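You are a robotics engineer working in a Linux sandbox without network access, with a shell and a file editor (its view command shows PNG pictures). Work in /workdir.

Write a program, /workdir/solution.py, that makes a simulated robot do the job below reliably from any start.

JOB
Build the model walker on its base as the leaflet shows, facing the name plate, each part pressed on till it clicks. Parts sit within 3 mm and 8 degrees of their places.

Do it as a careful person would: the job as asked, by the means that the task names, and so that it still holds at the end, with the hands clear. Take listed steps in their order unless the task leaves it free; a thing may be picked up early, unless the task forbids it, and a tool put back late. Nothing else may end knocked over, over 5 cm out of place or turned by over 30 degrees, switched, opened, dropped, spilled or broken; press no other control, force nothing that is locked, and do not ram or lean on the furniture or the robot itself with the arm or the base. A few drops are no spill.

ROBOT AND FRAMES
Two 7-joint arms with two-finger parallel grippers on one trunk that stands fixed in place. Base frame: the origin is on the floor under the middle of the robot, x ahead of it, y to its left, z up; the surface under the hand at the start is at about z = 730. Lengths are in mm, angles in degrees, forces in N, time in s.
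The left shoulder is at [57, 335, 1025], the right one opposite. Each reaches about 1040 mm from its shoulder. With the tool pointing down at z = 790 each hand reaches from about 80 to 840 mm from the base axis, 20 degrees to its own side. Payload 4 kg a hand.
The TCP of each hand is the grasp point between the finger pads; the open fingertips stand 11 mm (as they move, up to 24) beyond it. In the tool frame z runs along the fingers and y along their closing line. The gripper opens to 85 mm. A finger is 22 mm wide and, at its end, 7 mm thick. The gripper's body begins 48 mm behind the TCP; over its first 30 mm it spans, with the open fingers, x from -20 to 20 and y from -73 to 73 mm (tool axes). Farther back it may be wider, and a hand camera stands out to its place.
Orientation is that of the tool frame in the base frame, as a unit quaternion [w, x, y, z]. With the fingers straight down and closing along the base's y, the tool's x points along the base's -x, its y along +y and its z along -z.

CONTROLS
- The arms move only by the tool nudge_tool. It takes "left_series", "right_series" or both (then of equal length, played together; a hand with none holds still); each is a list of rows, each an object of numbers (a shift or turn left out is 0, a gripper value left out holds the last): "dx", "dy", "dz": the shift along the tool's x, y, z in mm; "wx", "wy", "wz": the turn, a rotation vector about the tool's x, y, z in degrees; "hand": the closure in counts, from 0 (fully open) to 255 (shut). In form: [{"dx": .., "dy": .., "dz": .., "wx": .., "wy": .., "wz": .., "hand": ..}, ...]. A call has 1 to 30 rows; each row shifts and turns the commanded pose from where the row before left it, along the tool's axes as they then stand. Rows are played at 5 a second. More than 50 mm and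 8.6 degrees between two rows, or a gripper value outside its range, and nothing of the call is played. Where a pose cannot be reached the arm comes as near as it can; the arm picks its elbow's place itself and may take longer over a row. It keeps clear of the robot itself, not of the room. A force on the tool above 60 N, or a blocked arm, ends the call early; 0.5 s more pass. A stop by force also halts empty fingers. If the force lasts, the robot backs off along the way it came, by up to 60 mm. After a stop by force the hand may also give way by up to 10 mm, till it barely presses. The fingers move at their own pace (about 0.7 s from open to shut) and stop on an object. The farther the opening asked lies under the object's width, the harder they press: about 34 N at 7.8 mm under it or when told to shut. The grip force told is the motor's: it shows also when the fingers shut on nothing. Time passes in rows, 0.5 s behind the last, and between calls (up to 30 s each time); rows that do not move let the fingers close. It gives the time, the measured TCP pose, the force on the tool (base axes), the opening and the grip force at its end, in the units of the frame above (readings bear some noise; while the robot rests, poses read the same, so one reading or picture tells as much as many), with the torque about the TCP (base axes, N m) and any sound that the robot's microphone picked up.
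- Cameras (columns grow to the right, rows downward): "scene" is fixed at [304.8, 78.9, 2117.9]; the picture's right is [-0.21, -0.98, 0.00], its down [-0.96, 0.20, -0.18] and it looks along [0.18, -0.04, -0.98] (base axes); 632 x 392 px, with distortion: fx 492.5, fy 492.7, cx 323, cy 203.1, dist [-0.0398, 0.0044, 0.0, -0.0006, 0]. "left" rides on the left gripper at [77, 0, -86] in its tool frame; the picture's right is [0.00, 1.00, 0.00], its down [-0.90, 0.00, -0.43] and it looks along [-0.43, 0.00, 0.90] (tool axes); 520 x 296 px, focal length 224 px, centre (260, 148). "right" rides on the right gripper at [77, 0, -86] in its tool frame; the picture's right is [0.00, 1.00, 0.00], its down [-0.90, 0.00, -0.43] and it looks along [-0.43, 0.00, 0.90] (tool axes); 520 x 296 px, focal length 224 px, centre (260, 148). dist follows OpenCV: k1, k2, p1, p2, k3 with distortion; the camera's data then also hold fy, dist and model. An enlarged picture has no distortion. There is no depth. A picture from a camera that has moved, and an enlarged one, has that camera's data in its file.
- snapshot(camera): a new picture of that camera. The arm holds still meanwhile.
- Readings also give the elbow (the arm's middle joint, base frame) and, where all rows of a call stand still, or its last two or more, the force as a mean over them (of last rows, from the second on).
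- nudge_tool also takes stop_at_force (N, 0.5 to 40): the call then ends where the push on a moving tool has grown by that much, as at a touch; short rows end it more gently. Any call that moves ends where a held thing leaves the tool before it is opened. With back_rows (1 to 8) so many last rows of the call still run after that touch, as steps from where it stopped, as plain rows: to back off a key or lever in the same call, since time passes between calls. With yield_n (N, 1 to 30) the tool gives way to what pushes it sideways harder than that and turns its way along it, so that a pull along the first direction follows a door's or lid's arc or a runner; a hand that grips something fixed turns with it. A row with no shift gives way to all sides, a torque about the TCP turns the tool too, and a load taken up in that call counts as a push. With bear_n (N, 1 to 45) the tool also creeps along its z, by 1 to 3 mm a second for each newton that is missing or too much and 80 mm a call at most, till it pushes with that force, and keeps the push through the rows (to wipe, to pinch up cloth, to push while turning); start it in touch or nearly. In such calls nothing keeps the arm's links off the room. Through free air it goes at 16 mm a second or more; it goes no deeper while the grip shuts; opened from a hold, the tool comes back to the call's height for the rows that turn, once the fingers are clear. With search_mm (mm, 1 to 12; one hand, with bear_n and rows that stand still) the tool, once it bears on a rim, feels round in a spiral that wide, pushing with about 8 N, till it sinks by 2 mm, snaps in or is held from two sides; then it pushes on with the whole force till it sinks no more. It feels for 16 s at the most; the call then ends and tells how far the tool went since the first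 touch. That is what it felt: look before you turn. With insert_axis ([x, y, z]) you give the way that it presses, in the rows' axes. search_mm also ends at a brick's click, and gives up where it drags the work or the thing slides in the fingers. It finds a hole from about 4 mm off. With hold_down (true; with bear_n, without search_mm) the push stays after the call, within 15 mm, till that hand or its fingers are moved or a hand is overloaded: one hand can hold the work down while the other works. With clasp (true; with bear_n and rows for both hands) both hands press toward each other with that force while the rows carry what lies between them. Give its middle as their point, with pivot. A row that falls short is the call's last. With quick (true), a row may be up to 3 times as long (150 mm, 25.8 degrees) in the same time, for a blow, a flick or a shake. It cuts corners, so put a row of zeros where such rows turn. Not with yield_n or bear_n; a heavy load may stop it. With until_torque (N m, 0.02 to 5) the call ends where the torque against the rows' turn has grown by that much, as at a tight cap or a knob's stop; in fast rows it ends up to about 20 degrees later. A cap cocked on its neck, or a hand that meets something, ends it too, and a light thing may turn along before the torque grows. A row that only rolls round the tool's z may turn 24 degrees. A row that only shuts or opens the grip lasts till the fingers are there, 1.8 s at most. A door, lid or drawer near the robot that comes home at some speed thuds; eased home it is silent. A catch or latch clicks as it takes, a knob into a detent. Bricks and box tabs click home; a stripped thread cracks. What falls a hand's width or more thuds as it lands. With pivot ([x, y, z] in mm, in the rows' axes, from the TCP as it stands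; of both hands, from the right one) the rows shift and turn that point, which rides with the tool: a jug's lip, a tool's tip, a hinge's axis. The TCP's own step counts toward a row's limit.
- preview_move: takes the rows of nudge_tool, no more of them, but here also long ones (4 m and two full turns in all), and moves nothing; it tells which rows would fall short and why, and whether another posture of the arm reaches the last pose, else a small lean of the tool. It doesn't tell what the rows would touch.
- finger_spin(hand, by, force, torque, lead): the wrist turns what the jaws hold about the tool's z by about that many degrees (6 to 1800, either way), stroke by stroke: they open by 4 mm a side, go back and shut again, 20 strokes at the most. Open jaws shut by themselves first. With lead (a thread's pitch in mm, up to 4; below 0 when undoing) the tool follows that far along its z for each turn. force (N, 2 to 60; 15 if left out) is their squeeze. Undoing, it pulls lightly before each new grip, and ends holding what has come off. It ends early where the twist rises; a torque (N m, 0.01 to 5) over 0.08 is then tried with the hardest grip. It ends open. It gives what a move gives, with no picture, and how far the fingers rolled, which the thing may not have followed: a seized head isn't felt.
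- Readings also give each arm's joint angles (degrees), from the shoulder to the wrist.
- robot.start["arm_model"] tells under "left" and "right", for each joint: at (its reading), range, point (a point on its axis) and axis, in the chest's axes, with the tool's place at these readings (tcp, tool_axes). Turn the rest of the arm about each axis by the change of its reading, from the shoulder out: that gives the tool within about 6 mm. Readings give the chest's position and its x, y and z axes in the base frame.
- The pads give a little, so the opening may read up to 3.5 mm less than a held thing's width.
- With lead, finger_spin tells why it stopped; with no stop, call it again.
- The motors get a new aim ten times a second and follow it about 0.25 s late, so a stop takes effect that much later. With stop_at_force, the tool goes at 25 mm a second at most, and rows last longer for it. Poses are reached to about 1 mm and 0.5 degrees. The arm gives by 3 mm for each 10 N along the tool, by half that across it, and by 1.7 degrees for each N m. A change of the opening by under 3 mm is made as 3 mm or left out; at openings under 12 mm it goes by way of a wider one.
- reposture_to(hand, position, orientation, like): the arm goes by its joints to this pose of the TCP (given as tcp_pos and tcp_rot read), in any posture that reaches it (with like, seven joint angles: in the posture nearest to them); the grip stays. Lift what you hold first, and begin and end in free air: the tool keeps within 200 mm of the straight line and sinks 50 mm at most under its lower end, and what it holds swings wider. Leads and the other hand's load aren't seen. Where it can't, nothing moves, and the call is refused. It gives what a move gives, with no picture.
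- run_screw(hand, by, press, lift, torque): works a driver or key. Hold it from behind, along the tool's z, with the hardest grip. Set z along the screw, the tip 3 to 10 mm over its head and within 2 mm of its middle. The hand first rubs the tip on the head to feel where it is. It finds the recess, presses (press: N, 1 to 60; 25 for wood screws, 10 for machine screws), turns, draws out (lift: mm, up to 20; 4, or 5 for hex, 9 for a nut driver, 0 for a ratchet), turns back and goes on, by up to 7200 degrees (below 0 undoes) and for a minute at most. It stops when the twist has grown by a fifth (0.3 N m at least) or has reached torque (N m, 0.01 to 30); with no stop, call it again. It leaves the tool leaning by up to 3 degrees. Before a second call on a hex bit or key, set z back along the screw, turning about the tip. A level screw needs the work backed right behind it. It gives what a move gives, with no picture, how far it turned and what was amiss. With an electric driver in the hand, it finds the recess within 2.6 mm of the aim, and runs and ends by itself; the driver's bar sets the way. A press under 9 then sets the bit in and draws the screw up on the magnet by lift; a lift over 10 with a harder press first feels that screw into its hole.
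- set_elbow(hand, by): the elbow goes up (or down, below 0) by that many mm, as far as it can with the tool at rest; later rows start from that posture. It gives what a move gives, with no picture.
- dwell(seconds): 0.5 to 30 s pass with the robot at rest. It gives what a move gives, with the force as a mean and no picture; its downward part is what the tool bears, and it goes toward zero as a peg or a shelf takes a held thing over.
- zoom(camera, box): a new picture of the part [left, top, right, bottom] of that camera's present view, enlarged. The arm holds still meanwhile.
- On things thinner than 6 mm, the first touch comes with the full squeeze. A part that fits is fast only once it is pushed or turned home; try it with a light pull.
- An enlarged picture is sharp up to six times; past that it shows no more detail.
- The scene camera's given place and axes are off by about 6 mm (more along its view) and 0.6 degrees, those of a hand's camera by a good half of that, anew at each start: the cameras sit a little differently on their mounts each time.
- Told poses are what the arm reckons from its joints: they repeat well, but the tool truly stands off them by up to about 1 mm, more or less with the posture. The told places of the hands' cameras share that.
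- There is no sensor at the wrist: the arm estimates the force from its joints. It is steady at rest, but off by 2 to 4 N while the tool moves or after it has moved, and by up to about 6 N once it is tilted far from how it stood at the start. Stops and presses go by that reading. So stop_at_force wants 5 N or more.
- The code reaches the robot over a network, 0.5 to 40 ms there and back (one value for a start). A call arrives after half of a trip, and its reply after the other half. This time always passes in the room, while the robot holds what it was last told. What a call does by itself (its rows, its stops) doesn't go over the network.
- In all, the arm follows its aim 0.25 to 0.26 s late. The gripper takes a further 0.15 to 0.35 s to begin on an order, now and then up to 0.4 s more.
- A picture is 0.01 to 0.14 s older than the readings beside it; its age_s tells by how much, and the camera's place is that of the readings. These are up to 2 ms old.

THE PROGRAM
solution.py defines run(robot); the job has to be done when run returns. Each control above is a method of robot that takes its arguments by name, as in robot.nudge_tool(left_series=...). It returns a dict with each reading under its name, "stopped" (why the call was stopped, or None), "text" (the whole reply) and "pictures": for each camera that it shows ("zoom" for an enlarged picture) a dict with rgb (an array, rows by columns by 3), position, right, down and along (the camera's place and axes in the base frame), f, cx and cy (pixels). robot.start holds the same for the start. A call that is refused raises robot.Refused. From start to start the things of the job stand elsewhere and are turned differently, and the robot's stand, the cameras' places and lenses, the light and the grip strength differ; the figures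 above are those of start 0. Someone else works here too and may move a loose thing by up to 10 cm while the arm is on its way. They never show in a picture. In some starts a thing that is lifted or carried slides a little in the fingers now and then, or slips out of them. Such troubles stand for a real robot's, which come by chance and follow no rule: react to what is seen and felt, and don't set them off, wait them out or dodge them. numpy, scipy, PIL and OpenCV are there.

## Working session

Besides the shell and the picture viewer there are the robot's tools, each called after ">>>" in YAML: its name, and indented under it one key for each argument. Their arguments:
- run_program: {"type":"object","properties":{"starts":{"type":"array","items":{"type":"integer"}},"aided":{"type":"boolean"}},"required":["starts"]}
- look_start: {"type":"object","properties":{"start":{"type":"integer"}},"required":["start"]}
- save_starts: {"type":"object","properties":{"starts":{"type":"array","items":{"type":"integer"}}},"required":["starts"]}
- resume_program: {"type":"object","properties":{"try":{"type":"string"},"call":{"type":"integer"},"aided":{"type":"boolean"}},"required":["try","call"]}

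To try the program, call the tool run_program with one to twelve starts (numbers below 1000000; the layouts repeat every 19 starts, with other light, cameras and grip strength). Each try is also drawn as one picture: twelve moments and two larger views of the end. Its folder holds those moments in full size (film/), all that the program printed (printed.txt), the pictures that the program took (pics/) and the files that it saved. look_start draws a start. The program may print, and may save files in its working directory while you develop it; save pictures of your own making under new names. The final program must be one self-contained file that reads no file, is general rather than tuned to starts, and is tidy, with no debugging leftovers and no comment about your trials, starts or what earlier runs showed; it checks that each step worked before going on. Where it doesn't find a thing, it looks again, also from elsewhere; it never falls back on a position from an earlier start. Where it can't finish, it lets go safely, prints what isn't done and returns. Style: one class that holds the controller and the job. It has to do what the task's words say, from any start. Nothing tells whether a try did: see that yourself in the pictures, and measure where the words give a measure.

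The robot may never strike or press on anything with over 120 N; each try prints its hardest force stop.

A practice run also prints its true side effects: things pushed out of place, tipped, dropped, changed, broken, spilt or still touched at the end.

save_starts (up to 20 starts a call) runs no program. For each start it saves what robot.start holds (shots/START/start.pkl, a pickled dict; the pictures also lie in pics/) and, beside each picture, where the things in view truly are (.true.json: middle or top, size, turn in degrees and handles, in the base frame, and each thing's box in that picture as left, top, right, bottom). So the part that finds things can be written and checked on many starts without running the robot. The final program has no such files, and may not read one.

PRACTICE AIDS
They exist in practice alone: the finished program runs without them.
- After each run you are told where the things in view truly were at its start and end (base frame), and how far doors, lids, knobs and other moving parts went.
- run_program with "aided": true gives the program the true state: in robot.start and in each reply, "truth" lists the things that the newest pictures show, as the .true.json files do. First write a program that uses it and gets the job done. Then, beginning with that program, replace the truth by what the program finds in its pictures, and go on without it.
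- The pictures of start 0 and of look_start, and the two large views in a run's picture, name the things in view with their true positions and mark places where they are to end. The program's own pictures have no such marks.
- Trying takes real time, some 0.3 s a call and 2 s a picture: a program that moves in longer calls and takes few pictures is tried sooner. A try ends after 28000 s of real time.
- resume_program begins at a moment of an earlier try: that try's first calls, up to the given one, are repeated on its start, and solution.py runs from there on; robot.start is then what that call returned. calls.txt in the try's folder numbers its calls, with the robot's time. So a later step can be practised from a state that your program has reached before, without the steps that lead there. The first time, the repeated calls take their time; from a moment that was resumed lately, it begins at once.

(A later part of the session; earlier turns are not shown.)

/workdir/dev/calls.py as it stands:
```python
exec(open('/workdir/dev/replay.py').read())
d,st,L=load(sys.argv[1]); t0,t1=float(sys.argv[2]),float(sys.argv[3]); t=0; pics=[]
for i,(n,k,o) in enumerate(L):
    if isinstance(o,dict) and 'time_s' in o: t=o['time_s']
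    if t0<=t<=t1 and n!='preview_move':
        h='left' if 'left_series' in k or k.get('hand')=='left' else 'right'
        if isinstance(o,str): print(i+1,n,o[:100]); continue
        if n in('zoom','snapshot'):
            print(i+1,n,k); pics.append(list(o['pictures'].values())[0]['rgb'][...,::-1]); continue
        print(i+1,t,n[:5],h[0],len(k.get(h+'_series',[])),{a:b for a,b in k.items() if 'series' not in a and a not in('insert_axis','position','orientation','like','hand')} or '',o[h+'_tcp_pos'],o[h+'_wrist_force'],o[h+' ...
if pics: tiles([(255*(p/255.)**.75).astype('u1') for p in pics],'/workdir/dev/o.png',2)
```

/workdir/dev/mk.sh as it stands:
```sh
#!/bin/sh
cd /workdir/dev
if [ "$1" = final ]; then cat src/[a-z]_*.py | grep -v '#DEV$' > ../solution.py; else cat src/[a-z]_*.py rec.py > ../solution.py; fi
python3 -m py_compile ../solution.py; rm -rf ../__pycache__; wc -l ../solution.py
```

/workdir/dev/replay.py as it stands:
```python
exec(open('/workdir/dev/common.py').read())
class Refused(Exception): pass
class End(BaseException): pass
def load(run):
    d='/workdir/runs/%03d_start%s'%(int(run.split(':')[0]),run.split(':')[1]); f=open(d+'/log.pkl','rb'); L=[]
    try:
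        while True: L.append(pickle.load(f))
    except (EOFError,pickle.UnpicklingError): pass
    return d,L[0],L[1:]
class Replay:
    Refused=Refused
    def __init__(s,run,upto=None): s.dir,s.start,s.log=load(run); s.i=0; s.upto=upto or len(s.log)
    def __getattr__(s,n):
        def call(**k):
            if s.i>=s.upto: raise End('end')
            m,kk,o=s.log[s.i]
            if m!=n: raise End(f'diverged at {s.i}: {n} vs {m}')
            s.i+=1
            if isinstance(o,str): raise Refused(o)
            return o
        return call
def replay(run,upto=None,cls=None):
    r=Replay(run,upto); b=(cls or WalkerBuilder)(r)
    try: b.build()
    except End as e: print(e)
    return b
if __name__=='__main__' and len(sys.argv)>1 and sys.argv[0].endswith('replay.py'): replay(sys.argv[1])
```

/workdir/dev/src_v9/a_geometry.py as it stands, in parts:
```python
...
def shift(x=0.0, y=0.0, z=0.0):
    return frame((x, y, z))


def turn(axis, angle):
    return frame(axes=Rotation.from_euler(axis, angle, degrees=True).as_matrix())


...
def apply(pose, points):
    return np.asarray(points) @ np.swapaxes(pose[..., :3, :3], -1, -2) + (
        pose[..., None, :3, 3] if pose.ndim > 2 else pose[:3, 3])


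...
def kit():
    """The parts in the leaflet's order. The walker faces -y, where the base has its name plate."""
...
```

```bash
cd /workdir/dev; cat > judge.py <<'EOF'
# stdin lines: start  then 8 groups x,y,z,yaw (base, bent, straight, hip, torso, claw, lamp, head)
exec(open('/workdir/dev/common.py').read())
K=kit(); BIAS={'lamp arm':np.array([-1.2,0,0])*0,'claw arm':np.zeros(3)}
allE=[]
for l in sys.stdin:
    w=l.split()
    if not w: continue
    G=np.array([[float(v) for v in g.split(',')] for g in w[1:]]); B=shift(*G[0,:2],730)@turn('z',G[0,3]); E=[]
    for n,g in zip(list(K)[1:],G[1:]):
        V=np.vstack([b.corners for b in K[n].bodies]); e=apply(inv(B),g[:3])-apply(K[n].seat,(V.min(0)+V.max(0))/2)
        E.append([*e,(g[3]-G[0,3]+180)%360-180])
    E=np.array(E); allE.append(E); d=norm(E[:,:3],axis=1)
    print(w[0],'max %.1f mm (%s) %d deg |'%(d.max(),list(K)[1+d.argmax()],abs(E[:,3]).max()),d.round(1))
print('mean',np.mean(allE,0).round(1).tolist())
EOF
python3 judge.py <<'EOF'
1000 732,77,741,88 745,56,784,89 723,99,784,88 734,77,827,88 730,77,856,89 746,35,843,89 745,118,843,88 733,77,883,88
1001 575,203,741,98 591,184,784,98 562,222,784,99 576,203,827,99 572,202,856,98 595,163,843,99 580,246,843,99 576,202,883,99
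1003 725,61,741,-40 701,65,784,-40 748,55,784,-41 724,60,827,-41 726,63,856,-41 684,78,843,-42 748,25,843,-41 724,60,883,-41
1004 599,-15,741,-169 617,1,784,-168 580,-29,784,-170 598,-14,827,-170 599,-18,856,-171 638,5,843,-170 555,-10,843,-169 598,-15,883,-170
1005 663,-65,741,-82 648,-46,784,-82 676,-84,783,-83 662,-65,826,-83 666,-64,855,-80 642,-26,843,-80 658,-107,843,-83 663,-65,883,-82
1006 685,5,741,17 668,-13,784,16 702,20,784,17 685,3,827,15 684,7,856,17 648,-21,843,15 729,5,844,17 685,4,883,16
1007 583,145,741,100 599,127,784,100 570,164,784,100 585,146,827,99 580,145,856,101 605,107,843,100 586,189,843,101 583,145,883,100
1008 625,-16,741,68 629,-41,784,66 624,7,784,68 626,-17,827,68 622,-15,856,68 623,-60,843,69 651,19,843,72 626,-16,883,69
1009 692,69,741,92 705,48,783,93 681,89,784,91 693,68,827,92 689,68,855,92 708,27,843,92 702,110,843,92 692,68,883,92
EOF
cd ../runs; for s in 1005 1007 1008; do echo == $s; grep -E -B1 -A0 "truing|looking" 029_start$s/say.txt | cut -c1-150; done
```

```text
1000 max 1.0 mm (bent leg) 1 deg | [1.  0.9 0.6 0.6 1.  0.8 0.5]
1001 max 1.3 mm (head) 1 deg | [0.5 0.6 1.  1.2 0.6 1.2 1.3]
1003 max 1.5 mm (lamp arm) 2 deg | [0.7 0.6 0.7 0.7 1.4 1.5 0.7]
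1004 max 2.5 mm (claw arm) 2 deg | [0.8 0.5 1.1 1.  2.5 1.2 1.4]
1005 max 1.7 mm (lamp arm) 2 deg | [0.9 0.7 1.  1.1 0.9 1.7 1.1]
1006 max 1.4 mm (lamp arm) 2 deg | [1.  1.  0.8 0.6 1.1 1.4 0.6]
1007 max 1.7 mm (lamp arm) 1 deg | [0.7 0.8 0.9 1.  0.9 1.7 1.1]
1008 max 1.1 mm (lamp arm) 4 deg | [0.8 0.8 0.9 1.1 0.5 1.1 0.6]
1009 max 1.6 mm (lamp arm) 1 deg | [1.  0.8 1.4 1.3 0.5 1.6 1.5]
mean [[-0.0, 0.3, 0.3, 0.0], [-0.0, -0.3, 0.3, -0.3], [-0.1, 0.4, 0.4, -0.6], [-0.2, 0.5, 0.3, 0.1], [0.0, 0.3, 0.2, 0.0], [-0.4, 0.4, 0.3, 0.4], [-0.1, 0.4, 0.5, -0.1]]
== 1005
 471.9 s    sight 0.02 moved [37.8 24.3]
 471.9 s  looking for the head
--
 556.5 s      claw arm 0.76 [-1.1 -1.9 -0.3  0.7 -0.3  3.2] misfit 2.5
 556.5 s  truing up the head
== 1007
 443.7 s      claw arm 0.89 [ 2.2 -1.8  0.4  1.5  0.7  3.9] misfit 3.2
 443.7 s  truing up the head
--
 481.8 s      claw arm 0.90 [ 0.7 -2.9  0.2  2.3  0.4  3.8] misfit 3.6
 481.8 s  truing up the claw arm
== 1008
 227.8 s      bent leg 0.72 [-0.3 -0.4 -0.1  0.3 -0.2  0.6] misfit 0.9
 227.8 s  truing up the bent leg
--
 613.1 s      claw arm 0.85 [ 0.3 -0.6 -0.2  0.  -0.1  1.9] misfit 1.1
 613.1 s  truing up the head
```

```bash
cd /workdir/runs; tail -22 029_start1004/say.txt | cut -c1-120; for s in 1000 1001 1003 1006 1009; do grep -c footing 029_start$s/say.txt; done
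```

```text
 511.9 s    square [-0.3  0.3  0.8] 0.4 force [0.1, 0.1, 4.9]
 514.8 s    footing 0.82 plate 51 changed [ 0.3  0.5 -0. ]
 514.8 s      head 0.75 [-0.6 -0.5  0.1  2.2  0.  -0.4] misfit 1.5
 514.8 s      lamp arm 0.78 [-0.4 -1.6  0.2  0.3 -0.2  0.2] misfit 1.7
 514.8 s      claw arm 0.79 [-0.6  0.4  0.2  1.   0.2 -0.1] misfit 1.0
 519.3 s    footing 0.76 plate 52 changed [-1.2 -0.5  0. ]
 519.3 s      head 0.65 [ 1.7  0.1  0.1 -1.1  0.3 -0.1] misfit 1.9
 519.3 s      lamp arm 0.63 [ 1.1 -0.7 -0.1  0.1  0.   0.4] misfit 1.3
 519.3 s      claw arm 0.81 [ 0.9  0.9  0.4  0.6  1.  -0.4] misfit 1.4
 528.0 s    footing 0.86 plate 0 changed [-0.6 -1.1  0. ]
 528.0 s      head 0.68 [ 1.1  1.2  0.1 -1.3  0.6 -0.6] misfit 2.1
 528.0 s      lamp arm 0.72 [ 1.   0.1 -0.  -0.5  0.1  0.7] misfit 1.1
 528.0 s      claw arm 0.81 [ 0.6  1.8  0.4  0.1  0.7 -0.5] misfit 2.0
 531.8 s    footing 0.77 plate 54 changed [ 1.6  0.  -0.1]
 531.8 s      head 0.76 [-0.3  0.9  0.  -0.4 -0.1 -0.7] misfit 1.1
 531.8 s      lamp arm 0.73 [-0.  -0.1  0.2 -0.4 -0.3  0.3] misfit 0.2
 531.8 s      claw arm 0.80 [-0.7  1.9  0.2  0.6  0.3  0.4] misfit 2.1
 535.6 s    footing 0.77 plate 66 changed [-0.4  1.5 -0.1]
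 535.6 s      head 0.74 [ 0.2 -0.1  0.   1.4  1.9 -0.8] misfit 1.1
 535.6 s      lamp arm 0.63 [ 0.1 -1.1  0.3  0.5 -0.6 -0.9] misfit 1.2
 535.6 s      claw arm 0.74 [-0.2  0.8  0.2  0.7  0.3 -0.6] misfit 1.2
 539.6 s  the walker is built
23
17
27
16
19
```

```bash
cd /workdir/dev; ./mk.sh
```

```text
1884 ../solution.py
```

>>> run_program:
  starts: [1010,1011,1012,1013,1014,1015,1016,1017,1018,1021,1040,1059]
  aided: false

```text
start 1010: the program ran to its end; ended at 527 s after 416 calls; force stops 0; side effects: none; picture: runs/034_start1010/film.png
truly, at the start (base frame, mm): model base middle [606.0, 84.0, 741.0], turned 73.0 degrees; bent model leg middle [653.0, -193.0, 740.0], turned 75.0 degrees; straight model leg middle [749.0, 110.0, 740.0], turned -125.0 degrees; model hip block middle [406.0, -38.0, 742.0], turned 148.0 degrees; model torso middle [518.0, -73.0, 755.0], turned -15.0 degrees; claw arm middle [623.0, -82.0, 745.0], turned 168.0 degrees; lamp arm middle [727.0, -26.0, 742.0], turned -95.0 degrees; model head middle [433.0, -191.0, 740.0], turned 35.0 degrees; blue plug middle [546.0, 265.0, 736.0], turned -90.0 degrees; blue patch lead middle [454.0, 286.0, 733.0]; blue plug middle [546.0, 307.0, 736.0], turned -90.0 degrees; yellow plug middle [546.0, 357.0, 736.0], turned -90.0 degrees; yellow patch lead middle [454.0, 378.0, 733.0]; yellow plug middle [546.0, 399.0, 736.0], turned -90.0 degrees; white plug middle [546.0, 449.0, 736.0], turned -90.0 degrees; black piano key middle [477.0, -346.0, 744.0], turned -93.0 degrees
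truly, at the end (base frame, mm): model base middle [606.0, 83.0, 741.0], turned 73.0 degrees; bent model leg middle [612.0, 59.0, 783.0], turned 74.0 degrees; straight model leg middle [603.0, 106.0, 784.0], turned 73.0 degrees; model hip block middle [608.0, 82.0, 827.0], turned 72.0 degrees; model torso middle [604.0, 84.0, 856.0], turned 73.0 degrees; claw arm middle [608.0, 38.0, 843.0], turned 72.0 degrees; lamp arm middle [630.0, 119.0, 843.0], turned 73.0 degrees; model head middle [607.0, 82.0, 882.0], turned 73.0 degrees; d piano key middle [459.0, -450.0, 738.0], turned -89.0 degrees; high c piano key middle [459.0, -502.0, 738.0], turned -87.0 degrees; white patch lead middle [455.0, 471.0, 733.0]; a piano key middle [459.0, -398.0, 738.0], turned -92.0 degrees; f piano key middle [459.0, -554.0, 738.0], turned -92.0 degrees; yellow patch lead middle [454.0, 378.0, 733.0]; white plug middle [546.0, 491.0, 736.0], turned -90.0 degrees; white plug middle [546.0, 449.0, 736.0], turned -90.0 degrees
 527.3 s  the walker is built

start 1011: the program ran to its end; ended at 479 s after 408 calls; force stops 0; side effects: none; picture: runs/034_start1011/film.png
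truly, at the start (base frame, mm): model base middle [446.0, -52.0, 741.0], turned 76.0 degrees; bent model leg middle [488.0, 139.0, 740.0], turned -23.0 degrees; straight model leg middle [695.0, 150.0, 740.0], turned -139.0 degrees; model hip block middle [588.0, -121.0, 742.0], turned 106.0 degrees; model torso middle [664.0, -35.0, 755.0], turned 103.0 degrees; claw arm middle [710.0, 58.0, 745.0], turned 167.0 degrees; lamp arm middle [510.0, 319.0, 742.0], turned -172.0 degrees; model head middle [609.0, 121.0, 740.0], turned 142.0 degrees; black piano key middle [478.0, -196.0, 744.0], turned -93.0 degrees; black piano key middle [638.0, -181.0, 744.0], turned -93.0 degrees; black piano key middle [628.0, -223.0, 744.0], turned -86.0 degrees; a piano key middle [459.0, -248.0, 738.0], turned -92.0 degrees; black piano key middle [638.0, -269.0, 744.0], turned -88.0 degrees; d piano key middle [459.0, -300.0, 738.0], turned -89.0 degrees; high c piano key middle [459.0, -352.0, 738.0], turned -87.0 degrees; blue plug middle [546.0, 415.0, 736.0], turned -90.0 degrees
truly, at the end (base frame, mm): model base middle [447.0, -52.0, 741.0], turned 75.0 degrees; bent model leg middle [455.0, -75.0, 784.0], turned 75.0 degrees; straight model leg middle [443.0, -29.0, 784.0], turned 76.0 degrees; model hip block middle [450.0, -52.0, 827.0], turned 75.0 degrees; model torso middle [446.0, -51.0, 856.0], turned 75.0 degrees; claw arm middle [451.0, -95.0, 843.0], turned 74.0 degrees; lamp arm middle [471.0, -14.0, 843.0], turned 75.0 degrees; model head middle [449.0, -51.0, 883.0], turned 75.0 degrees; low c piano key middle [459.0, -456.0, 738.0], turned -87.0 degrees; blue patch lead middle [454.0, 436.0, 733.0]; f piano key middle [459.0, -404.0, 738.0], turned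 -92.0 degrees; yellow patch lead middle [454.0, 528.0, 733.0]; blue plug middle [546.0, 457.0, 736.0], turned -90.0 degrees; high c piano key middle [459.0, -352.0, 738.0], turned -87.0 degrees; yellow plug middle [546.0, 507.0, 736.0], turned -90.0 degrees; blue plug middle [546.0, 415.0, 736.0], turned -90.0 degrees
 409.6 s  trouble: the head has swung round in the fingers
 479.3 s  the walker is built

start 1012: the program ran to its end; ended at 504 s after 423 calls; force stops 0; side effects: none; picture: runs/034_start1012/film.png
truly, at the start (base frame, mm): model base middle [674.0, -19.0, 741.0], turned -175.0 degrees; bent model leg middle [640.0, -158.0, 740.0], turned -15.0 degrees; straight model leg middle [618.0, 145.0, 740.0], turned 99.0 degrees; model hip block middle [530.0, -46.0, 742.0], turned -132.0 degrees; model torso middle [500.0, -138.0, 755.0], turned 36.0 degrees; claw arm middle [529.0, 69.0, 745.0], turned -121.0 degrees; lamp arm middle [432.0, 36.0, 742.0], turned 149.0 degrees; model head middle [509.0, 178.0, 740.0], turned -21.0 degrees; blue plug middle [546.0, 265.0, 736.0], turned -90.0 degrees; blue patch lead middle [454.0, 286.0, 733.0]; blue plug middle [546.0, 307.0, 736.0], turned -90.0 degrees; yellow plug middle [546.0, 357.0, 736.0], turned -90.0 degrees; yellow patch lead middle [454.0, 378.0, 733.0]; yellow plug middle [546.0, 399.0, 736.0], turned -90.0 degrees; white plug middle [546.0, 449.0, 736.0], turned -90.0 degrees; black piano key middle [478.0, -346.0, 744.0], turned -93.0 degrees
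truly, at the end (base frame, mm): model base middle [676.0, -19.0, 741.0], turned -176.0 degrees; bent model leg middle [696.0, -5.0, 784.0], turned -175.0 degrees; straight model leg middle [656.0, -30.0, 784.0], turned -176.0 degrees; model hip block middle [676.0, -17.0, 827.0], turned -177.0 degrees; model torso middle [676.0, -21.0, 856.0], turned -176.0 degrees; claw arm middle [717.0, -1.0, 843.0], turned -177.0 degrees; lamp arm middle [634.0, -9.0, 843.0], turned -178.0 degrees; model head middle [676.0, -17.0, 883.0], turned -176.0 degrees; d piano key middle [459.0, -450.0, 738.0], turned -89.0 degrees; high c piano key middle [459.0, -502.0, 738.0], turned -87.0 degrees; white patch lead middle [454.0, 471.0, 733.0]; a piano key middle [459.0, -398.0, 738.0], turned -92.0 degrees; f piano key middle [459.0, -554.0, 738.0], turned -92.0 degrees; yellow patch lead middle [454.0, 378.0, 733.0]; black piano key middle [478.0, -346.0, 744.0], turned -93.0 degrees; white plug middle [546.0, 491.0, 736.0], turned -90.0 degrees
 504.0 s  the walker is built

start 1013: the program ran to its end; ended at 850 s after 620 calls; force stops 0; side effects: none; picture: runs/034_start1013/film.png
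truly, at the start (base frame, mm): model base middle [610.0, 111.0, 741.0], turned -99.0 degrees; bent model leg middle [457.0, 46.0, 740.0], turned -28.0 degrees; straight model leg middle [728.0, 117.0, 740.0], turned -103.0 degrees; model hip block middle [487.0, 159.0, 742.0], turned 124.0 degrees; model torso middle [640.0, -111.0, 755.0], turned -179.0 degrees; claw arm middle [487.0, 249.0, 745.0], turned -109.0 degrees; lamp arm middle [615.0, 280.0, 742.0], turned -130.0 degrees; model head middle [739.0, 296.0, 740.0], turned -67.0 degrees; black piano key middle [478.0, -246.0, 744.0], turned -93.0 degrees; black piano key middle [638.0, -231.0, 744.0], turned -93.0 degrees; blue plug middle [546.0, 365.0, 736.0], turned -90.0 degrees; black piano key middle [628.0, -273.0, 744.0], turned -86.0 degrees; blue plug middle [546.0, 407.0, 736.0], turned -90.0 degrees; blue patch lead middle [454.0, 386.0, 733.0]; a piano key middle [459.0, -298.0, 738.0], turned -92.0 degrees; yellow plug middle [546.0, 457.0, 736.0], turned -90.0 degrees
truly, at the end (base frame, mm): model base middle [612.0, 113.0, 741.0], turned -100.0 degrees; bent model leg middle [603.0, 136.0, 784.0], turned -99.0 degrees; straight model leg middle [618.0, 91.0, 784.0], turned -100.0 degrees; model hip block middle [610.0, 113.0, 827.0], turned -101.0 degrees; model torso middle [614.0, 113.0, 856.0], turned -101.0 degrees; claw arm middle [605.0, 157.0, 844.0], turned -99.0 degrees; lamp arm middle [592.0, 74.0, 843.0], turned -102.0 degrees; model head middle [610.0, 113.0, 883.0], turned -100.0 degrees; f piano key middle [459.0, -454.0, 738.0], turned -92.0 degrees; low c piano key middle [459.0, -506.0, 738.0], turned -87.0 degrees; high c piano key middle [459.0, -402.0, 738.0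], turned -87.0 degrees; blue patch lead middle [454.0, 386.0, 733.0]; d piano key middle [459.0, -350.0, 738.0], turned -89.0 degrees; yellow plug middle [546.0, 457.0, 736.0], turned -90.0 degrees; blue plug middle [546.0, 407.0, 736.0], turned -90.0 degrees; blue plug middle [546.0, 365.0, 736.0], turned -90.0 degrees
 185.5 s  trouble: the straight leg slipped out of the fingers
 186.6 s  looking for the straight leg
 233.7 s  trouble: the straight leg slipped out of the fingers
 234.9 s  looking for the straight leg
 403.1 s  trouble: the torso slipped out of the fingers
 404.0 s  looking for the torso
 566.2 s  trouble: the claw arm slipped out of the fingers
 567.5 s  looking for the claw arm
 850.3 s  the walker is built

start 1014: the program ran to its end; ended at 573 s after 482 calls; force stops 0; side effects: none; picture: runs/034_start1014/film.png
truly, at the start (base frame, mm): model base middle [578.0, 2.0, 741.0], turned -77.0 degrees; bent model leg middle [567.0, -161.0, 740.0], turned 6.0 degrees; straight model leg middle [715.0, 136.0, 740.0], turned -65.0 degrees; model hip block middle [623.0, 221.0, 742.0], turned -156.0 degrees; model torso middle [702.0, -141.0, 755.0], turned -60.0 degrees; claw arm middle [432.0, -1.0, 745.0], turned 61.0 degrees; lamp arm middle [432.0, 153.0, 742.0], turned 63.0 degrees; model head middle [431.0, -84.0, 740.0], turned 75.0 degrees; black piano key middle [478.0, -346.0, 744.0], turned -93.0 degrees; black piano key middle [638.0, -331.0, 744.0], turned -93.0 degrees; black piano key middle [628.0, -373.0, 744.0], turned -86.0 degrees; blue plug middle [546.0, 265.0, 736.0], turned -90.0 degrees; a piano key middle [459.0, -398.0, 738.0], turned -92.0 degrees; blue patch lead middle [454.0, 286.0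, 733.0]; blue plug middle [546.0, 307.0, 736.0], turned -90.0 degrees; yellow plug middle [546.0, 357.0, 736.0], turned -90.0 degrees
truly, at the end (base frame, mm): model base middle [636.0, -23.0, 741.0], turned -65.0 degrees; bent model leg middle [616.0, -9.0, 784.0], turned -65.0 degrees; straight model leg middle [655.0, -38.0, 783.0], turned -65.0 degrees; model hip block middle [635.0, -24.0, 826.0], turned -65.0 degrees; model torso middle [639.0, -22.0, 855.0], turned -66.0 degrees; claw arm middle [606.0, 9.0, 843.0], turned -64.0 degrees; lamp arm middle [643.0, -66.0, 843.0], turned -65.0 degrees; model head middle [635.0, -23.0, 883.0], turned -66.0 degrees; d piano key middle [459.0, -450.0, 738.0], turned -89.0 degrees; high c piano key middle [459.0, -502.0, 738.0], turned -87.0 degrees; white patch lead middle [454.0, 471.0, 733.0]; a piano key middle [459.0, -398.0, 738.0], turned -92.0 degrees; f piano key middle [459.0, -554.0, 738.0], turned -92.0 degrees; yellow patch lead middle [454.0, 378.0, 733.0]; white plug middle [546.0, 449.0, 736.0], turned -90.0 degrees; white plug middle [546.0, 491.0, 736.0], turned -90.0 degrees
 167.0 s  looking for the walker
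 573.3 s  the walker is built

start 1015: the program ran to its end; ended at 622 s after 506 calls; force stops 0; side effects: none; picture: runs/034_start1015/film.png
truly, at the start (base frame, mm): model base middle [591.0, 95.0, 741.0], turned -57.0 degrees; bent model leg middle [534.0, -61.0, 740.0], turned 160.0 degrees; straight model leg middle [748.0, 213.0, 740.0], turned 61.0 degrees; model hip block middle [418.0, -158.0, 742.0], turned -103.0 degrees; model torso middle [731.0, -173.0, 755.0], turned -57.0 degrees; claw arm middle [627.0, -238.0, 745.0], turned -125.0 degrees; lamp arm middle [753.0, 59.0, 742.0], turned -35.0 degrees; model head middle [449.0, 21.0, 740.0], turned 157.0 degrees; blue plug middle [546.0, 265.0, 736.0], turned -90.0 degrees; blue patch lead middle [454.0, 286.0, 733.0]; blue plug middle [546.0, 307.0, 736.0], turned -90.0 degrees; yellow plug middle [546.0, 357.0, 736.0], turned -90.0 degrees; yellow patch lead middle [454.0, 378.0, 733.0]; yellow plug middle [546.0, 399.0, 736.0], turned -90.0 degrees; black piano key middle [477.0, -346.0, 744.0], turned -93.0 degrees; white plug middle [546.0, 449.0, 736.0], turned -90.0 degrees
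truly, at the end (base frame, mm): model base middle [590.0, 95.0, 741.0], turned -57.0 degrees; bent model leg middle [568.0, 106.0, 784.0], turned -58.0 degrees; straight model leg middle [610.0, 83.0, 783.0], turned -57.0 degrees; model hip block middle [589.0, 95.0, 827.0], turned -57.0 degrees; model torso middle [593.0, 97.0, 855.0], turned -56.0 degrees; claw arm middle [555.0, 122.0, 843.0], turned -57.0 degrees; lamp arm middle [604.0, 54.0, 844.0], turned -57.0 degrees; model head middle [590.0, 95.0, 883.0], turned -57.0 degrees; d piano key middle [459.0, -450.0, 738.0], turned -89.0 degrees; high c piano key middle [459.0, -502.0, 738.0], turned -87.0 degrees; white patch lead middle [455.0, 471.0, 733.0]; a piano key middle [459.0, -398.0, 738.0], turned -92.0 degrees; f piano key middle [459.0, -554.0, 738.0], turned -92.0 degrees; yellow patch lead middle [454.0, 378.0, 733.0]; white plug middle [546.0, 491.0, 736.0], turned -90.0 degrees; white plug middle [546.0, 449.0, 736.0], turned -90.0 degrees
 208.8 s  trouble: the straight leg slipped out of the fingers
 210.0 s  looking for the straight leg
 621.9 s  the walker is built

start 1016: the program ran to its end; ended at 629 s after 530 calls; force stops 0; side effects: none; picture: runs/034_start1016/film.png
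truly, at the start (base frame, mm): model base middle [649.0, 1.0, 741.0], turned 89.0 degrees; bent model leg middle [478.0, -89.0, 740.0], turned 151.0 degrees; straight model leg middle [543.0, 177.0, 740.0], turned 171.0 degrees; model hip block middle [381.0, 189.0, 742.0], turned -94.0 degrees; model torso middle [693.0, -259.0, 755.0], turned 53.0 degrees; claw arm middle [432.0, -216.0, 745.0], turned 168.0 degrees; lamp arm middle [482.0, -4.0, 742.0], turned 170.0 degrees; model head middle [762.0, 163.0, 740.0], turned -136.0 degrees; blue patch lead middle [454.0, 286.0, 733.0]; black piano key middle [477.0, -346.0, 744.0], turned -93.0 degrees; blue plug middle [546.0, 265.0, 736.0], turned -90.0 degrees; blue plug middle [546.0, 307.0, 736.0], turned -90.0 degrees; a piano key middle [459.0, -398.0, 738.0], turned -92.0 degrees; black piano key middle [637.0, -331.0, 744.0], turned -93.0 degrees; yellow plug middle [546.0, 357.0, 736.0], turned -90.0 degrees; yellow patch lead middle [454.0, 378.0, 733.0]
truly, at the end (base frame, mm): model base middle [650.0, 1.0, 741.0], turned 89.0 degrees; bent model leg middle [663.0, -20.0, 784.0], turned 89.0 degrees; straight model leg middle [640.0, 22.0, 784.0], turned 88.0 degrees; model hip block middle [652.0, 1.0, 827.0], turned 89.0 degrees; model torso middle [647.0, 1.0, 856.0], turned 89.0 degrees; claw arm middle [664.0, -42.0, 843.0], turned 88.0 degrees; lamp arm middle [662.0, 43.0, 843.0], turned 90.0 degrees; model head middle [651.0, 1.0, 882.0], turned 90.0 degrees; d piano key middle [459.0, -450.0, 738.0], turned -89.0 degrees; high c piano key middle [459.0, -502.0, 738.0], turned -87.0 degrees; white patch lead middle [455.0, 471.0, 733.0]; a piano key middle [459.0, -398.0, 738.0], turned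 -92.0 degrees; f piano key middle [459.0, -554.0, 738.0], turned -92.0 degrees; yellow patch lead middle [454.0, 378.0, 733.0]; black piano key middle [477.0, -346.0, 744.0], turned -93.0 degrees; white plug middle [546.0, 491.0, 736.0], turned -90.0 degrees
 517.4 s  trouble: the head slipped out of the fingers
 518.5 s  looking for the head
 567.3 s  trouble: the head has swung round in the fingers
 628.7 s  the walker is built

start 1017: the program ran to its end; ended at 522 s after 432 calls; force stops 0; side effects: none; picture: runs/034_start1017/film.png
truly, at the start (base frame, mm): model base middle [673.0, 186.0, 741.0], turned -123.0 degrees; bent model leg middle [547.0, -165.0, 740.0], turned -99.0 degrees; straight model leg middle [736.0, 37.0, 740.0], turned -121.0 degrees; model hip block middle [730.0, -76.0, 742.0], turned -179.0 degrees; model torso middle [671.0, -149.0, 755.0], turned -90.0 degrees; claw arm middle [542.0, -32.0, 745.0], turned 116.0 degrees; lamp arm middle [495.0, 109.0, 742.0], turned 85.0 degrees; model head middle [437.0, 209.0, 740.0], turned 132.0 degrees; blue patch lead middle [504.0, 336.0, 733.0]; blue plug middle [596.0, 315.0, 736.0], turned -90.0 degrees; blue plug middle [596.0, 357.0, 736.0], turned -90.0 degrees; yellow plug middle [596.0, 407.0, 736.0], turned -90.0 degrees; yellow patch lead middle [504.0, 428.0, 733.0]; black piano key middle [528.0, -296.0, 744.0], turned -93.0 degrees; yellow plug middle [596.0, 449.0, 736.0], turned -90.0 degrees; a piano key middle [509.0, -348.0, 738.0], turned -92.0 degrees
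truly, at the end (base frame, mm): model base middle [672.0, 186.0, 741.0], turned -123.0 degrees; bent model leg middle [673.0, 211.0, 784.0], turned -124.0 degrees; straight model leg middle [669.0, 163.0, 784.0], turned -123.0 degrees; model hip block middle [670.0, 187.0, 827.0], turned -124.0 degrees; model torso middle [674.0, 185.0, 856.0], turned -121.0 degrees; claw arm middle [682.0, 230.0, 843.0], turned -123.0 degrees; lamp arm middle [640.0, 158.0, 843.0], turned -124.0 degrees; model head middle [671.0, 187.0, 883.0], turned -123.0 degrees; f piano key middle [509.0, -504.0, 738.0], turned -92.0 degrees; high c piano key middle [509.0, -452.0, 738.0], turned -87.0 degrees; d piano key middle [509.0, -400.0, 738.0], turned -89.0 degrees; yellow patch lead middle [504.0, 428.0, 733.0]; white patch lead middle [504.0, 521.0, 733.0]; low c piano key middle [509.0, -556.0, 738.0], turned -87.0 degrees; a piano key middle [509.0, -348.0, 738.0], turned -92.0 degrees; blue patch lead middle [504.0, 336.0, 733.0]
 522.5 s  the walker is built

start 1018: the program ran to its end; ended at 580 s after 476 calls; force stops 0; side effects: none; picture: runs/034_start1018/film.png
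truly, at the start (base frame, mm): model base middle [716.0, 32.0, 741.0], turned -79.0 degrees; bent model leg middle [719.0, -121.0, 740.0], turned -170.0 degrees; straight model leg middle [458.0, 127.0, 740.0], turned 55.0 degrees; model hip block middle [536.0, 5.0, 742.0], turned -145.0 degrees; model torso middle [536.0, -111.0, 755.0], turned 82.0 degrees; claw arm middle [652.0, -308.0, 745.0], turned -120.0 degrees; lamp arm middle [554.0, 125.0, 742.0], turned -165.0 degrees; model head middle [672.0, -230.0, 740.0], turned -5.0 degrees; blue patch lead middle [504.0, 236.0, 733.0]; blue plug middle [596.0, 215.0, 736.0], turned -90.0 degrees; blue plug middle [596.0, 257.0, 736.0], turned -90.0 degrees; yellow patch lead middle [504.0, 328.0, 733.0]; yellow plug middle [596.0, 307.0, 736.0], turned -90.0 degrees; yellow plug middle [596.0, 349.0, 736.0], turned -90.0 degrees; white plug middle [596.0, 399.0, 736.0], turned -90.0 degrees; white patch lead middle [504.0, 421.0, 733.0]
truly, at the end (base frame, mm): model base middle [716.0, 32.0, 741.0], turned -79.0 degrees; bent model leg middle [700.0, 50.0, 784.0], turned -79.0 degrees; straight model leg middle [730.0, 13.0, 784.0], turned -79.0 degrees; model hip block middle [715.0, 31.0, 827.0], turned -79.0 degrees; model torso middle [719.0, 32.0, 856.0], turned -78.0 degrees; claw arm middle [694.0, 69.0, 843.0], turned -78.0 degrees; lamp arm middle [713.0, -12.0, 843.0], turned -80.0 degrees; model head middle [716.0, 31.0, 883.0], turned -79.0 degrees; a piano key middle [509.0, -448.0, 738.0], turned -92.0 degrees; d piano key middle [509.0, -500.0, 738.0], turned -89.0 degrees; white patch lead middle [504.0, 421.0, 733.0]; black piano key middle [528.0, -396.0, 744.0], turned -93.0 degrees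; high c piano key middle [509.0, -552.0, 738.0], turned -87.0 degrees; f piano key middle [509.0, -604.0, 738.0], turned -92.0 degrees; yellow patch lead middle [504.0, 328.0, 733.0]; white plug middle [596.0, 441.0, 736.0], turned -90.0 degrees
 580.3 s  the walker is built

start 1021: the program ran to its end; ended at 1674 s after 875 calls; force stops 0; side effects: none; picture: runs/034_start1021/film.png
truly, at the start (base frame, mm): model base middle [727.0, -17.0, 741.0], turned 45.0 degrees; bent model leg middle [545.0, 272.0, 740.0], turned -105.0 degrees; straight model leg middle [738.0, 191.0, 740.0], turned -103.0 degrees; model hip block middle [452.0, 16.0, 742.0], turned -92.0 degrees; model torso middle [626.0, 127.0, 755.0], turned -153.0 degrees; claw arm middle [553.0, -18.0, 745.0], turned 21.0 degrees; lamp arm middle [463.0, 264.0, 742.0], turned -70.0 degrees; model head middle [637.0, 229.0, 740.0], turned -121.0 degrees; blue patch lead middle [504.0, 386.0, 733.0]; blue plug middle [596.0, 365.0, 736.0], turned -90.0 degrees; blue plug middle [596.0, 407.0, 736.0], turned -90.0 degrees; yellow patch lead middle [504.0, 478.0, 733.0]; yellow plug middle [596.0, 457.0, 736.0], turned -90.0 degrees; black piano key middle [527.0, -246.0, 744.0], turned -93.0 degrees; yellow plug middle [596.0, 499.0, 736.0], turned -90.0 degrees; a piano key middle [509.0, -298.0, 738.0], turned -92.0 degrees
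truly, at the end (base frame, mm): model base middle [728.0, -17.0, 741.0], turned 45.0 degrees; bent model leg middle [722.0, -40.0, 784.0], turned 45.0 degrees; straight model leg middle [736.0, 5.0, 784.0], turned 45.0 degrees; model hip block middle [729.0, -17.0, 827.0], turned 45.0 degrees; model torso middle [726.0, -14.0, 856.0], turned 47.0 degrees; claw arm middle [710.0, -56.0, 843.0], turned 45.0 degrees; f piano key middle [509.0, -454.0, 738.0], turned -92.0 degrees; low c piano key middle [509.0, -506.0, 738.0], turned -87.0 degrees; high c piano key middle [509.0, -402.0, 738.0], turned -87.0 degrees; d piano key middle [509.0, -350.0, 738.0], turned -89.0 degrees; white patch lead middle [505.0, 571.0, 733.0]; a piano key middle [509.0, -298.0, 738.0], turned -92.0 degrees; black piano key middle [527.0, -246.0, 744.0], turned -93.0 degrees; keybed frame middle [689.0, -480.0, 747.0], turned -90.0 degrees; patch synth middle [731.0, 570.0, 780.0], turned -90.0 degrees; black piano key middle [687.0, -319.0, 744.0], turned -88.0 degrees
 114.4 s  looking for the bent leg
 154.5 s  trouble: the move was stopped in row 4 (left hand): the force on the tool changed by as much as was 
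 344.4 s  looking for the hip
 425.4 s  looking for the hip
 483.0 s  looking for the hip
 570.4 s  looking for the torso
 637.1 s  looking for the claw arm
 769.0 s  looking for the lamp arm
 834.0 s  looking for the lamp arm
 888.5 s  looking for the lamp arm
 943.9 s  looking for the lamp arm
 997.0 s  looking for the lamp arm
1064.5 s  looking for the lamp arm
1121.1 s  looking for the lamp arm
1181.4 s  looking for the lamp arm
1237.4 s  looking for the lamp arm
1296.0 s  looking for the lamp arm
1356.1 s  looking for the lamp arm
1419.8 s  looking for the lamp arm
1487.0 s  looking for the lamp arm
1543.6 s  looking for the lamp arm
1603.1 s  looking for the lamp arm
1673.5 s  not done: the lamp arm is not on, the head is not on

start 1040: the program ran to its end; ended at 757 s after 585 calls; force stops 0; side effects: none; picture: runs/034_start1040/film.png
truly, at the start (base frame, mm): model base middle [727.0, -17.0, 741.0], turned 45.0 degrees; bent model leg middle [545.0, 272.0, 740.0], turned -105.0 degrees; straight model leg middle [738.0, 191.0, 740.0], turned -103.0 degrees; model hip block middle [452.0, 16.0, 742.0], turned -92.0 degrees; model torso middle [626.0, 127.0, 755.0], turned -153.0 degrees; claw arm middle [553.0, -18.0, 745.0], turned 21.0 degrees; lamp arm middle [463.0, 264.0, 742.0], turned -70.0 degrees; model head middle [637.0, 229.0, 740.0], turned -121.0 degrees; blue patch lead middle [504.0, 386.0, 733.0]; blue plug middle [596.0, 365.0, 736.0], turned -90.0 degrees; blue plug middle [596.0, 407.0, 736.0], turned -90.0 degrees; yellow plug middle [596.0, 457.0, 736.0], turned -90.0 degrees; yellow patch lead middle [504.0, 478.0, 733.0]; black piano key middle [527.0, -246.0, 744.0], turned -93.0 degrees; yellow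 plug middle [596.0, 499.0, 736.0], turned -90.0 degrees; black piano key middle [687.0, -231.0, 744.0], turned -93.0 degrees
truly, at the end (base frame, mm): model base middle [673.0, -41.0, 741.0], turned 42.0 degrees; bent model leg middle [666.0, -65.0, 784.0], turned 41.0 degrees; straight model leg middle [682.0, -20.0, 784.0], turned 42.0 degrees; model hip block middle [675.0, -42.0, 827.0], turned 41.0 degrees; model torso middle [672.0, -39.0, 856.0], turned 43.0 degrees; claw arm middle [653.0, -80.0, 843.0], turned 43.0 degrees; lamp arm middle [712.0, -22.0, 843.0], turned 40.0 degrees; model head middle [674.0, -41.0, 883.0], turned 42.0 degrees; f piano key middle [509.0, -454.0, 738.0], turned -92.0 degrees; low c piano key middle [509.0, -506.0, 738.0], turned -87.0 degrees; yellow patch lead middle [504.0, 478.0, 733.0]; high c piano key middle [509.0, -402.0, 738.0], turned -87.0 degrees; blue patch lead middle [504.0, 386.0, 733.0]; white patch lead middle [505.0, 571.0, 733.0]; d piano key middle [509.0, -350.0, 738.0], turned -89.0 degrees; yellow plug middle [596.0, 457.0, 736.0], turned -90.0 degrees
  63.5 s  trouble: the views of the base do not agree
 224.7 s  looking for the walker
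 352.6 s  truing up the straight leg
 383.3 s  truing up the bent leg
 415.9 s  truing up the straight leg
 757.4 s  the walker is built

start 1059: the program ran to its end; ended at 709 s after 566 calls; force stops 0; side effects: none; picture: runs/034_start1059/film.png
truly, at the start (base frame, mm): model base middle [727.0, -17.0, 741.0], turned 45.0 degrees; bent model leg middle [545.0, 272.0, 740.0], turned -105.0 degrees; straight model leg middle [738.0, 191.0, 740.0], turned -103.0 degrees; model hip block middle [452.0, 16.0, 742.0], turned -92.0 degrees; model torso middle [626.0, 128.0, 755.0], turned -153.0 degrees; claw arm middle [553.0, -18.0, 745.0], turned 21.0 degrees; lamp arm middle [463.0, 264.0, 742.0], turned -70.0 degrees; model head middle [637.0, 230.0, 740.0], turned -121.0 degrees; blue patch lead middle [504.0, 386.0, 733.0]; black piano key middle [528.0, -246.0, 744.0], turned -93.0 degrees; blue plug middle [596.0, 365.0, 736.0], turned -90.0 degrees; blue plug middle [596.0, 407.0, 736.0], turned -90.0 degrees; a piano key middle [509.0, -298.0, 738.0], turned -92.0 degrees; yellow patch lead middle [504.0, 478.0, 733.0]; yellow plug middle [596.0, 457.0, 736.0], turned -90.0 degrees; d piano key middle [509.0, -350.0, 738.0], turned -89.0 degrees
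truly, at the end (base frame, mm): model base middle [727.0, -18.0, 741.0], turned 45.0 degrees; bent model leg middle [721.0, -42.0, 784.0], turned 45.0 degrees; straight model leg middle [735.0, 5.0, 784.0], turned 45.0 degrees; model hip block middle [728.0, -19.0, 827.0], turned 45.0 degrees; model torso middle [725.0, -16.0, 856.0], turned 46.0 degrees; claw arm middle [709.0, -58.0, 843.0], turned 47.0 degrees; lamp arm middle [765.0, 4.0, 843.0], turned 44.0 degrees; model head middle [728.0, -18.0, 884.0], turned 45.0 degrees; f piano key middle [509.0, -454.0, 738.0], turned -92.0 degrees; low c piano key middle [509.0, -506.0, 738.0], turned -87.0 degrees; yellow patch lead middle [504.0, 478.0, 733.0]; high c piano key middle [509.0, -402.0, 738.0], turned -87.0 degrees; blue patch lead middle [504.0, 386.0, 733.0]; white patch lead middle [504.0, 571.0, 733.0]; d piano key middle [509.0, -350.0, 738.0], turned -89.0 degrees; yellow plug middle [596.0, 457.0, 736.0], turned -90.0 degrees
 223.8 s  trouble: the straight leg slipped out of the fingers
 224.7 s  looking for the straight leg
 346.7 s  truing up the straight leg
 709.2 s  the walker is built
```

```bash
cd /workdir/runs; awk '$1<160 || ($1>330 && $1<500) || ($1>755 && $1<950)' 034_start1021/say.txt | grep -v -E "square|aside|footing|misfit|leaflet" | cut -c1-150 | head -90; cd ../dev; OMP_NUM_THREADS=1 python3 calls.py 034:1021 765 835 | grep -E "zoom|snap"
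```

```text
  69.8 s  right camera is off by [ 2.   2.  -6.4 -0.3 -0.4  0.2], edges agree 0.70
 102.3 s  left camera is off by [ 3.6  3.4 -3.5 -0.1 -0.4  0.4], edges agree 0.67
 102.3 s  scene error [-4.8 -7.1] found ['straight leg', 'bent leg', 'hip', 'walker']
 102.3 s  bent leg: left 3>3 w18, left 63>30 w18, left 15>15 w17
 114.4 s    sight 0.75 moved [15.5 31.6]
 114.4 s  looking for the bent leg
 117.5 s    from the hand: 0.89
 130.0 s    from the hand: 1.25
 130.0 s    the bent leg is at [546. 286. 741.] up [ 1.    0.01 -0.06]
 130.0 s  bent leg: left 34>60 w18, left 15>15 w17
 150.9 s    sight 1.33 moved [1.2 0.7]
 152.2 s    sight 1.36 moved [0.3 0.3]
 154.5 s  trouble: the move was stopped in row 4 (left hand): the force on the tool changed by as much as was asked; the commanded pose now lies on th
 155.6 s  bent leg: left 63>30 w18, left 15>15 w17
 344.4 s    sight 0.75 moved [17.   0.4]
 344.4 s  looking for the hip
 353.1 s    from the hand: 0.68
 366.6 s    from the hand: 0.91
 374.9 s    from the hand: 0.72
 382.6 s    from the hand: 0.77
 391.2 s    from the scene: 0.98
 391.2 s    the hip is at [624.  71. 747.] up [ 0.3  -0.   -0.95]
 391.2 s  hip: right 28>45 w27.6, left 60>30 w27.6, right 15>15 w27.6
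 425.4 s    sight 0.91 moved [13.3 27.3]
 425.4 s  looking for the hip
 428.6 s    from the hand: 1.06
 443.2 s    from the hand: 1.01
 455.4 s    from the hand: 1.15
 465.0 s    from the hand: 0.98
 465.0 s    the hip is at [617.  39. 761.] up [ 1.   -0.01  0.02]
 465.0 s  hip: right 29>60 w27.6, right 15>15 w27.6
 483.0 s    sight 0.78 moved [  9.6 137.7]
 483.0 s  looking for the hip
 486.4 s    from the hand: 1.07
 498.9 s    from the hand: 1.08
 763.9 s    push 7.3/2/0.5 6.1/4/0.4 5.9/5/0.4 5.3/8/0.9 4.8/11/1.4 3.6/12/1.8 3.1/15/2.6 -0.3/12/3.4 click
 764.8 s  the claw arm is pressed home
 769.0 s  looking for the lamp arm
 774.4 s    from the hand: 0.60
 789.6 s    from the hand: 0.61
 798.9 s    from the hand: 0.00
 803.9 s    from the hand: 0.74
 813.5 s    from the scene: 0.86
 813.5 s    the lamp arm is at [ 715. -374.  747.] up [ 0.   -1.   -0.05]
 813.5 s  lamp arm: right 33>60 w27.9, right 30>30 w22
 834.0 s    sight 0.79 moved [11.5  1.5]
 834.0 s  looking for the lamp arm
 836.5 s    from the hand: 0.68
 849.1 s    from the hand: 0.84
 856.3 s    from the hand: 0.78
 863.6 s    from the hand: 1.04
 863.6 s    the lamp arm is at [ 636. -467.  747.] up [-0.01 -1.   -0.05]
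 888.5 s    closer lamp arm 0.40 [31.1 40.9]
 888.5 s  looking for the lamp arm
 890.0 s    from the hand: 0.63
 903.2 s    from the hand: 0.59
 910.4 s    from the hand: 0.63
 917.6 s    from the hand: 0.50
 925.3 s    from the scene: 0.86
 925.3 s    the lamp arm is at [ 716. -374.  747.] up [ 0.   -1.   -0.05]
 925.3 s  lamp arm!: right 63>30 w19, right 30>30 w22
 943.9 s    sight 0.77 moved [3.4 0.8]
 943.9 s  looking for the lamp arm
 949.9 s    from the hand: 0.71
475 zoom {'camera': 'right', 'box': [128, 40, 396, 192]}
479 zoom {'camera': 'right', 'box': [46, 1, 438, 224]}
484 zoom {'camera': 'right', 'box': [95, 0, 439, 196]}
488 zoom {'camera': 'right', 'box': [89, 18, 435, 215]}
492 zoom {'camera': 'right', 'box': [58, 0, 424, 208]}
496 zoom {'camera': 'scene', 'box': [261, 175, 472, 306]}
497 zoom {'camera': 'scene', 'box': [261, 261, 472, 392]}
498 zoom {'camera': 'scene', 'box': [421, 175, 632, 306]}
499 zoom {'camera': 'scene', 'box': [421, 261, 632, 392]}
503 zoom {'camera': 'right', 'box': [135, 109, 383, 250]}
```

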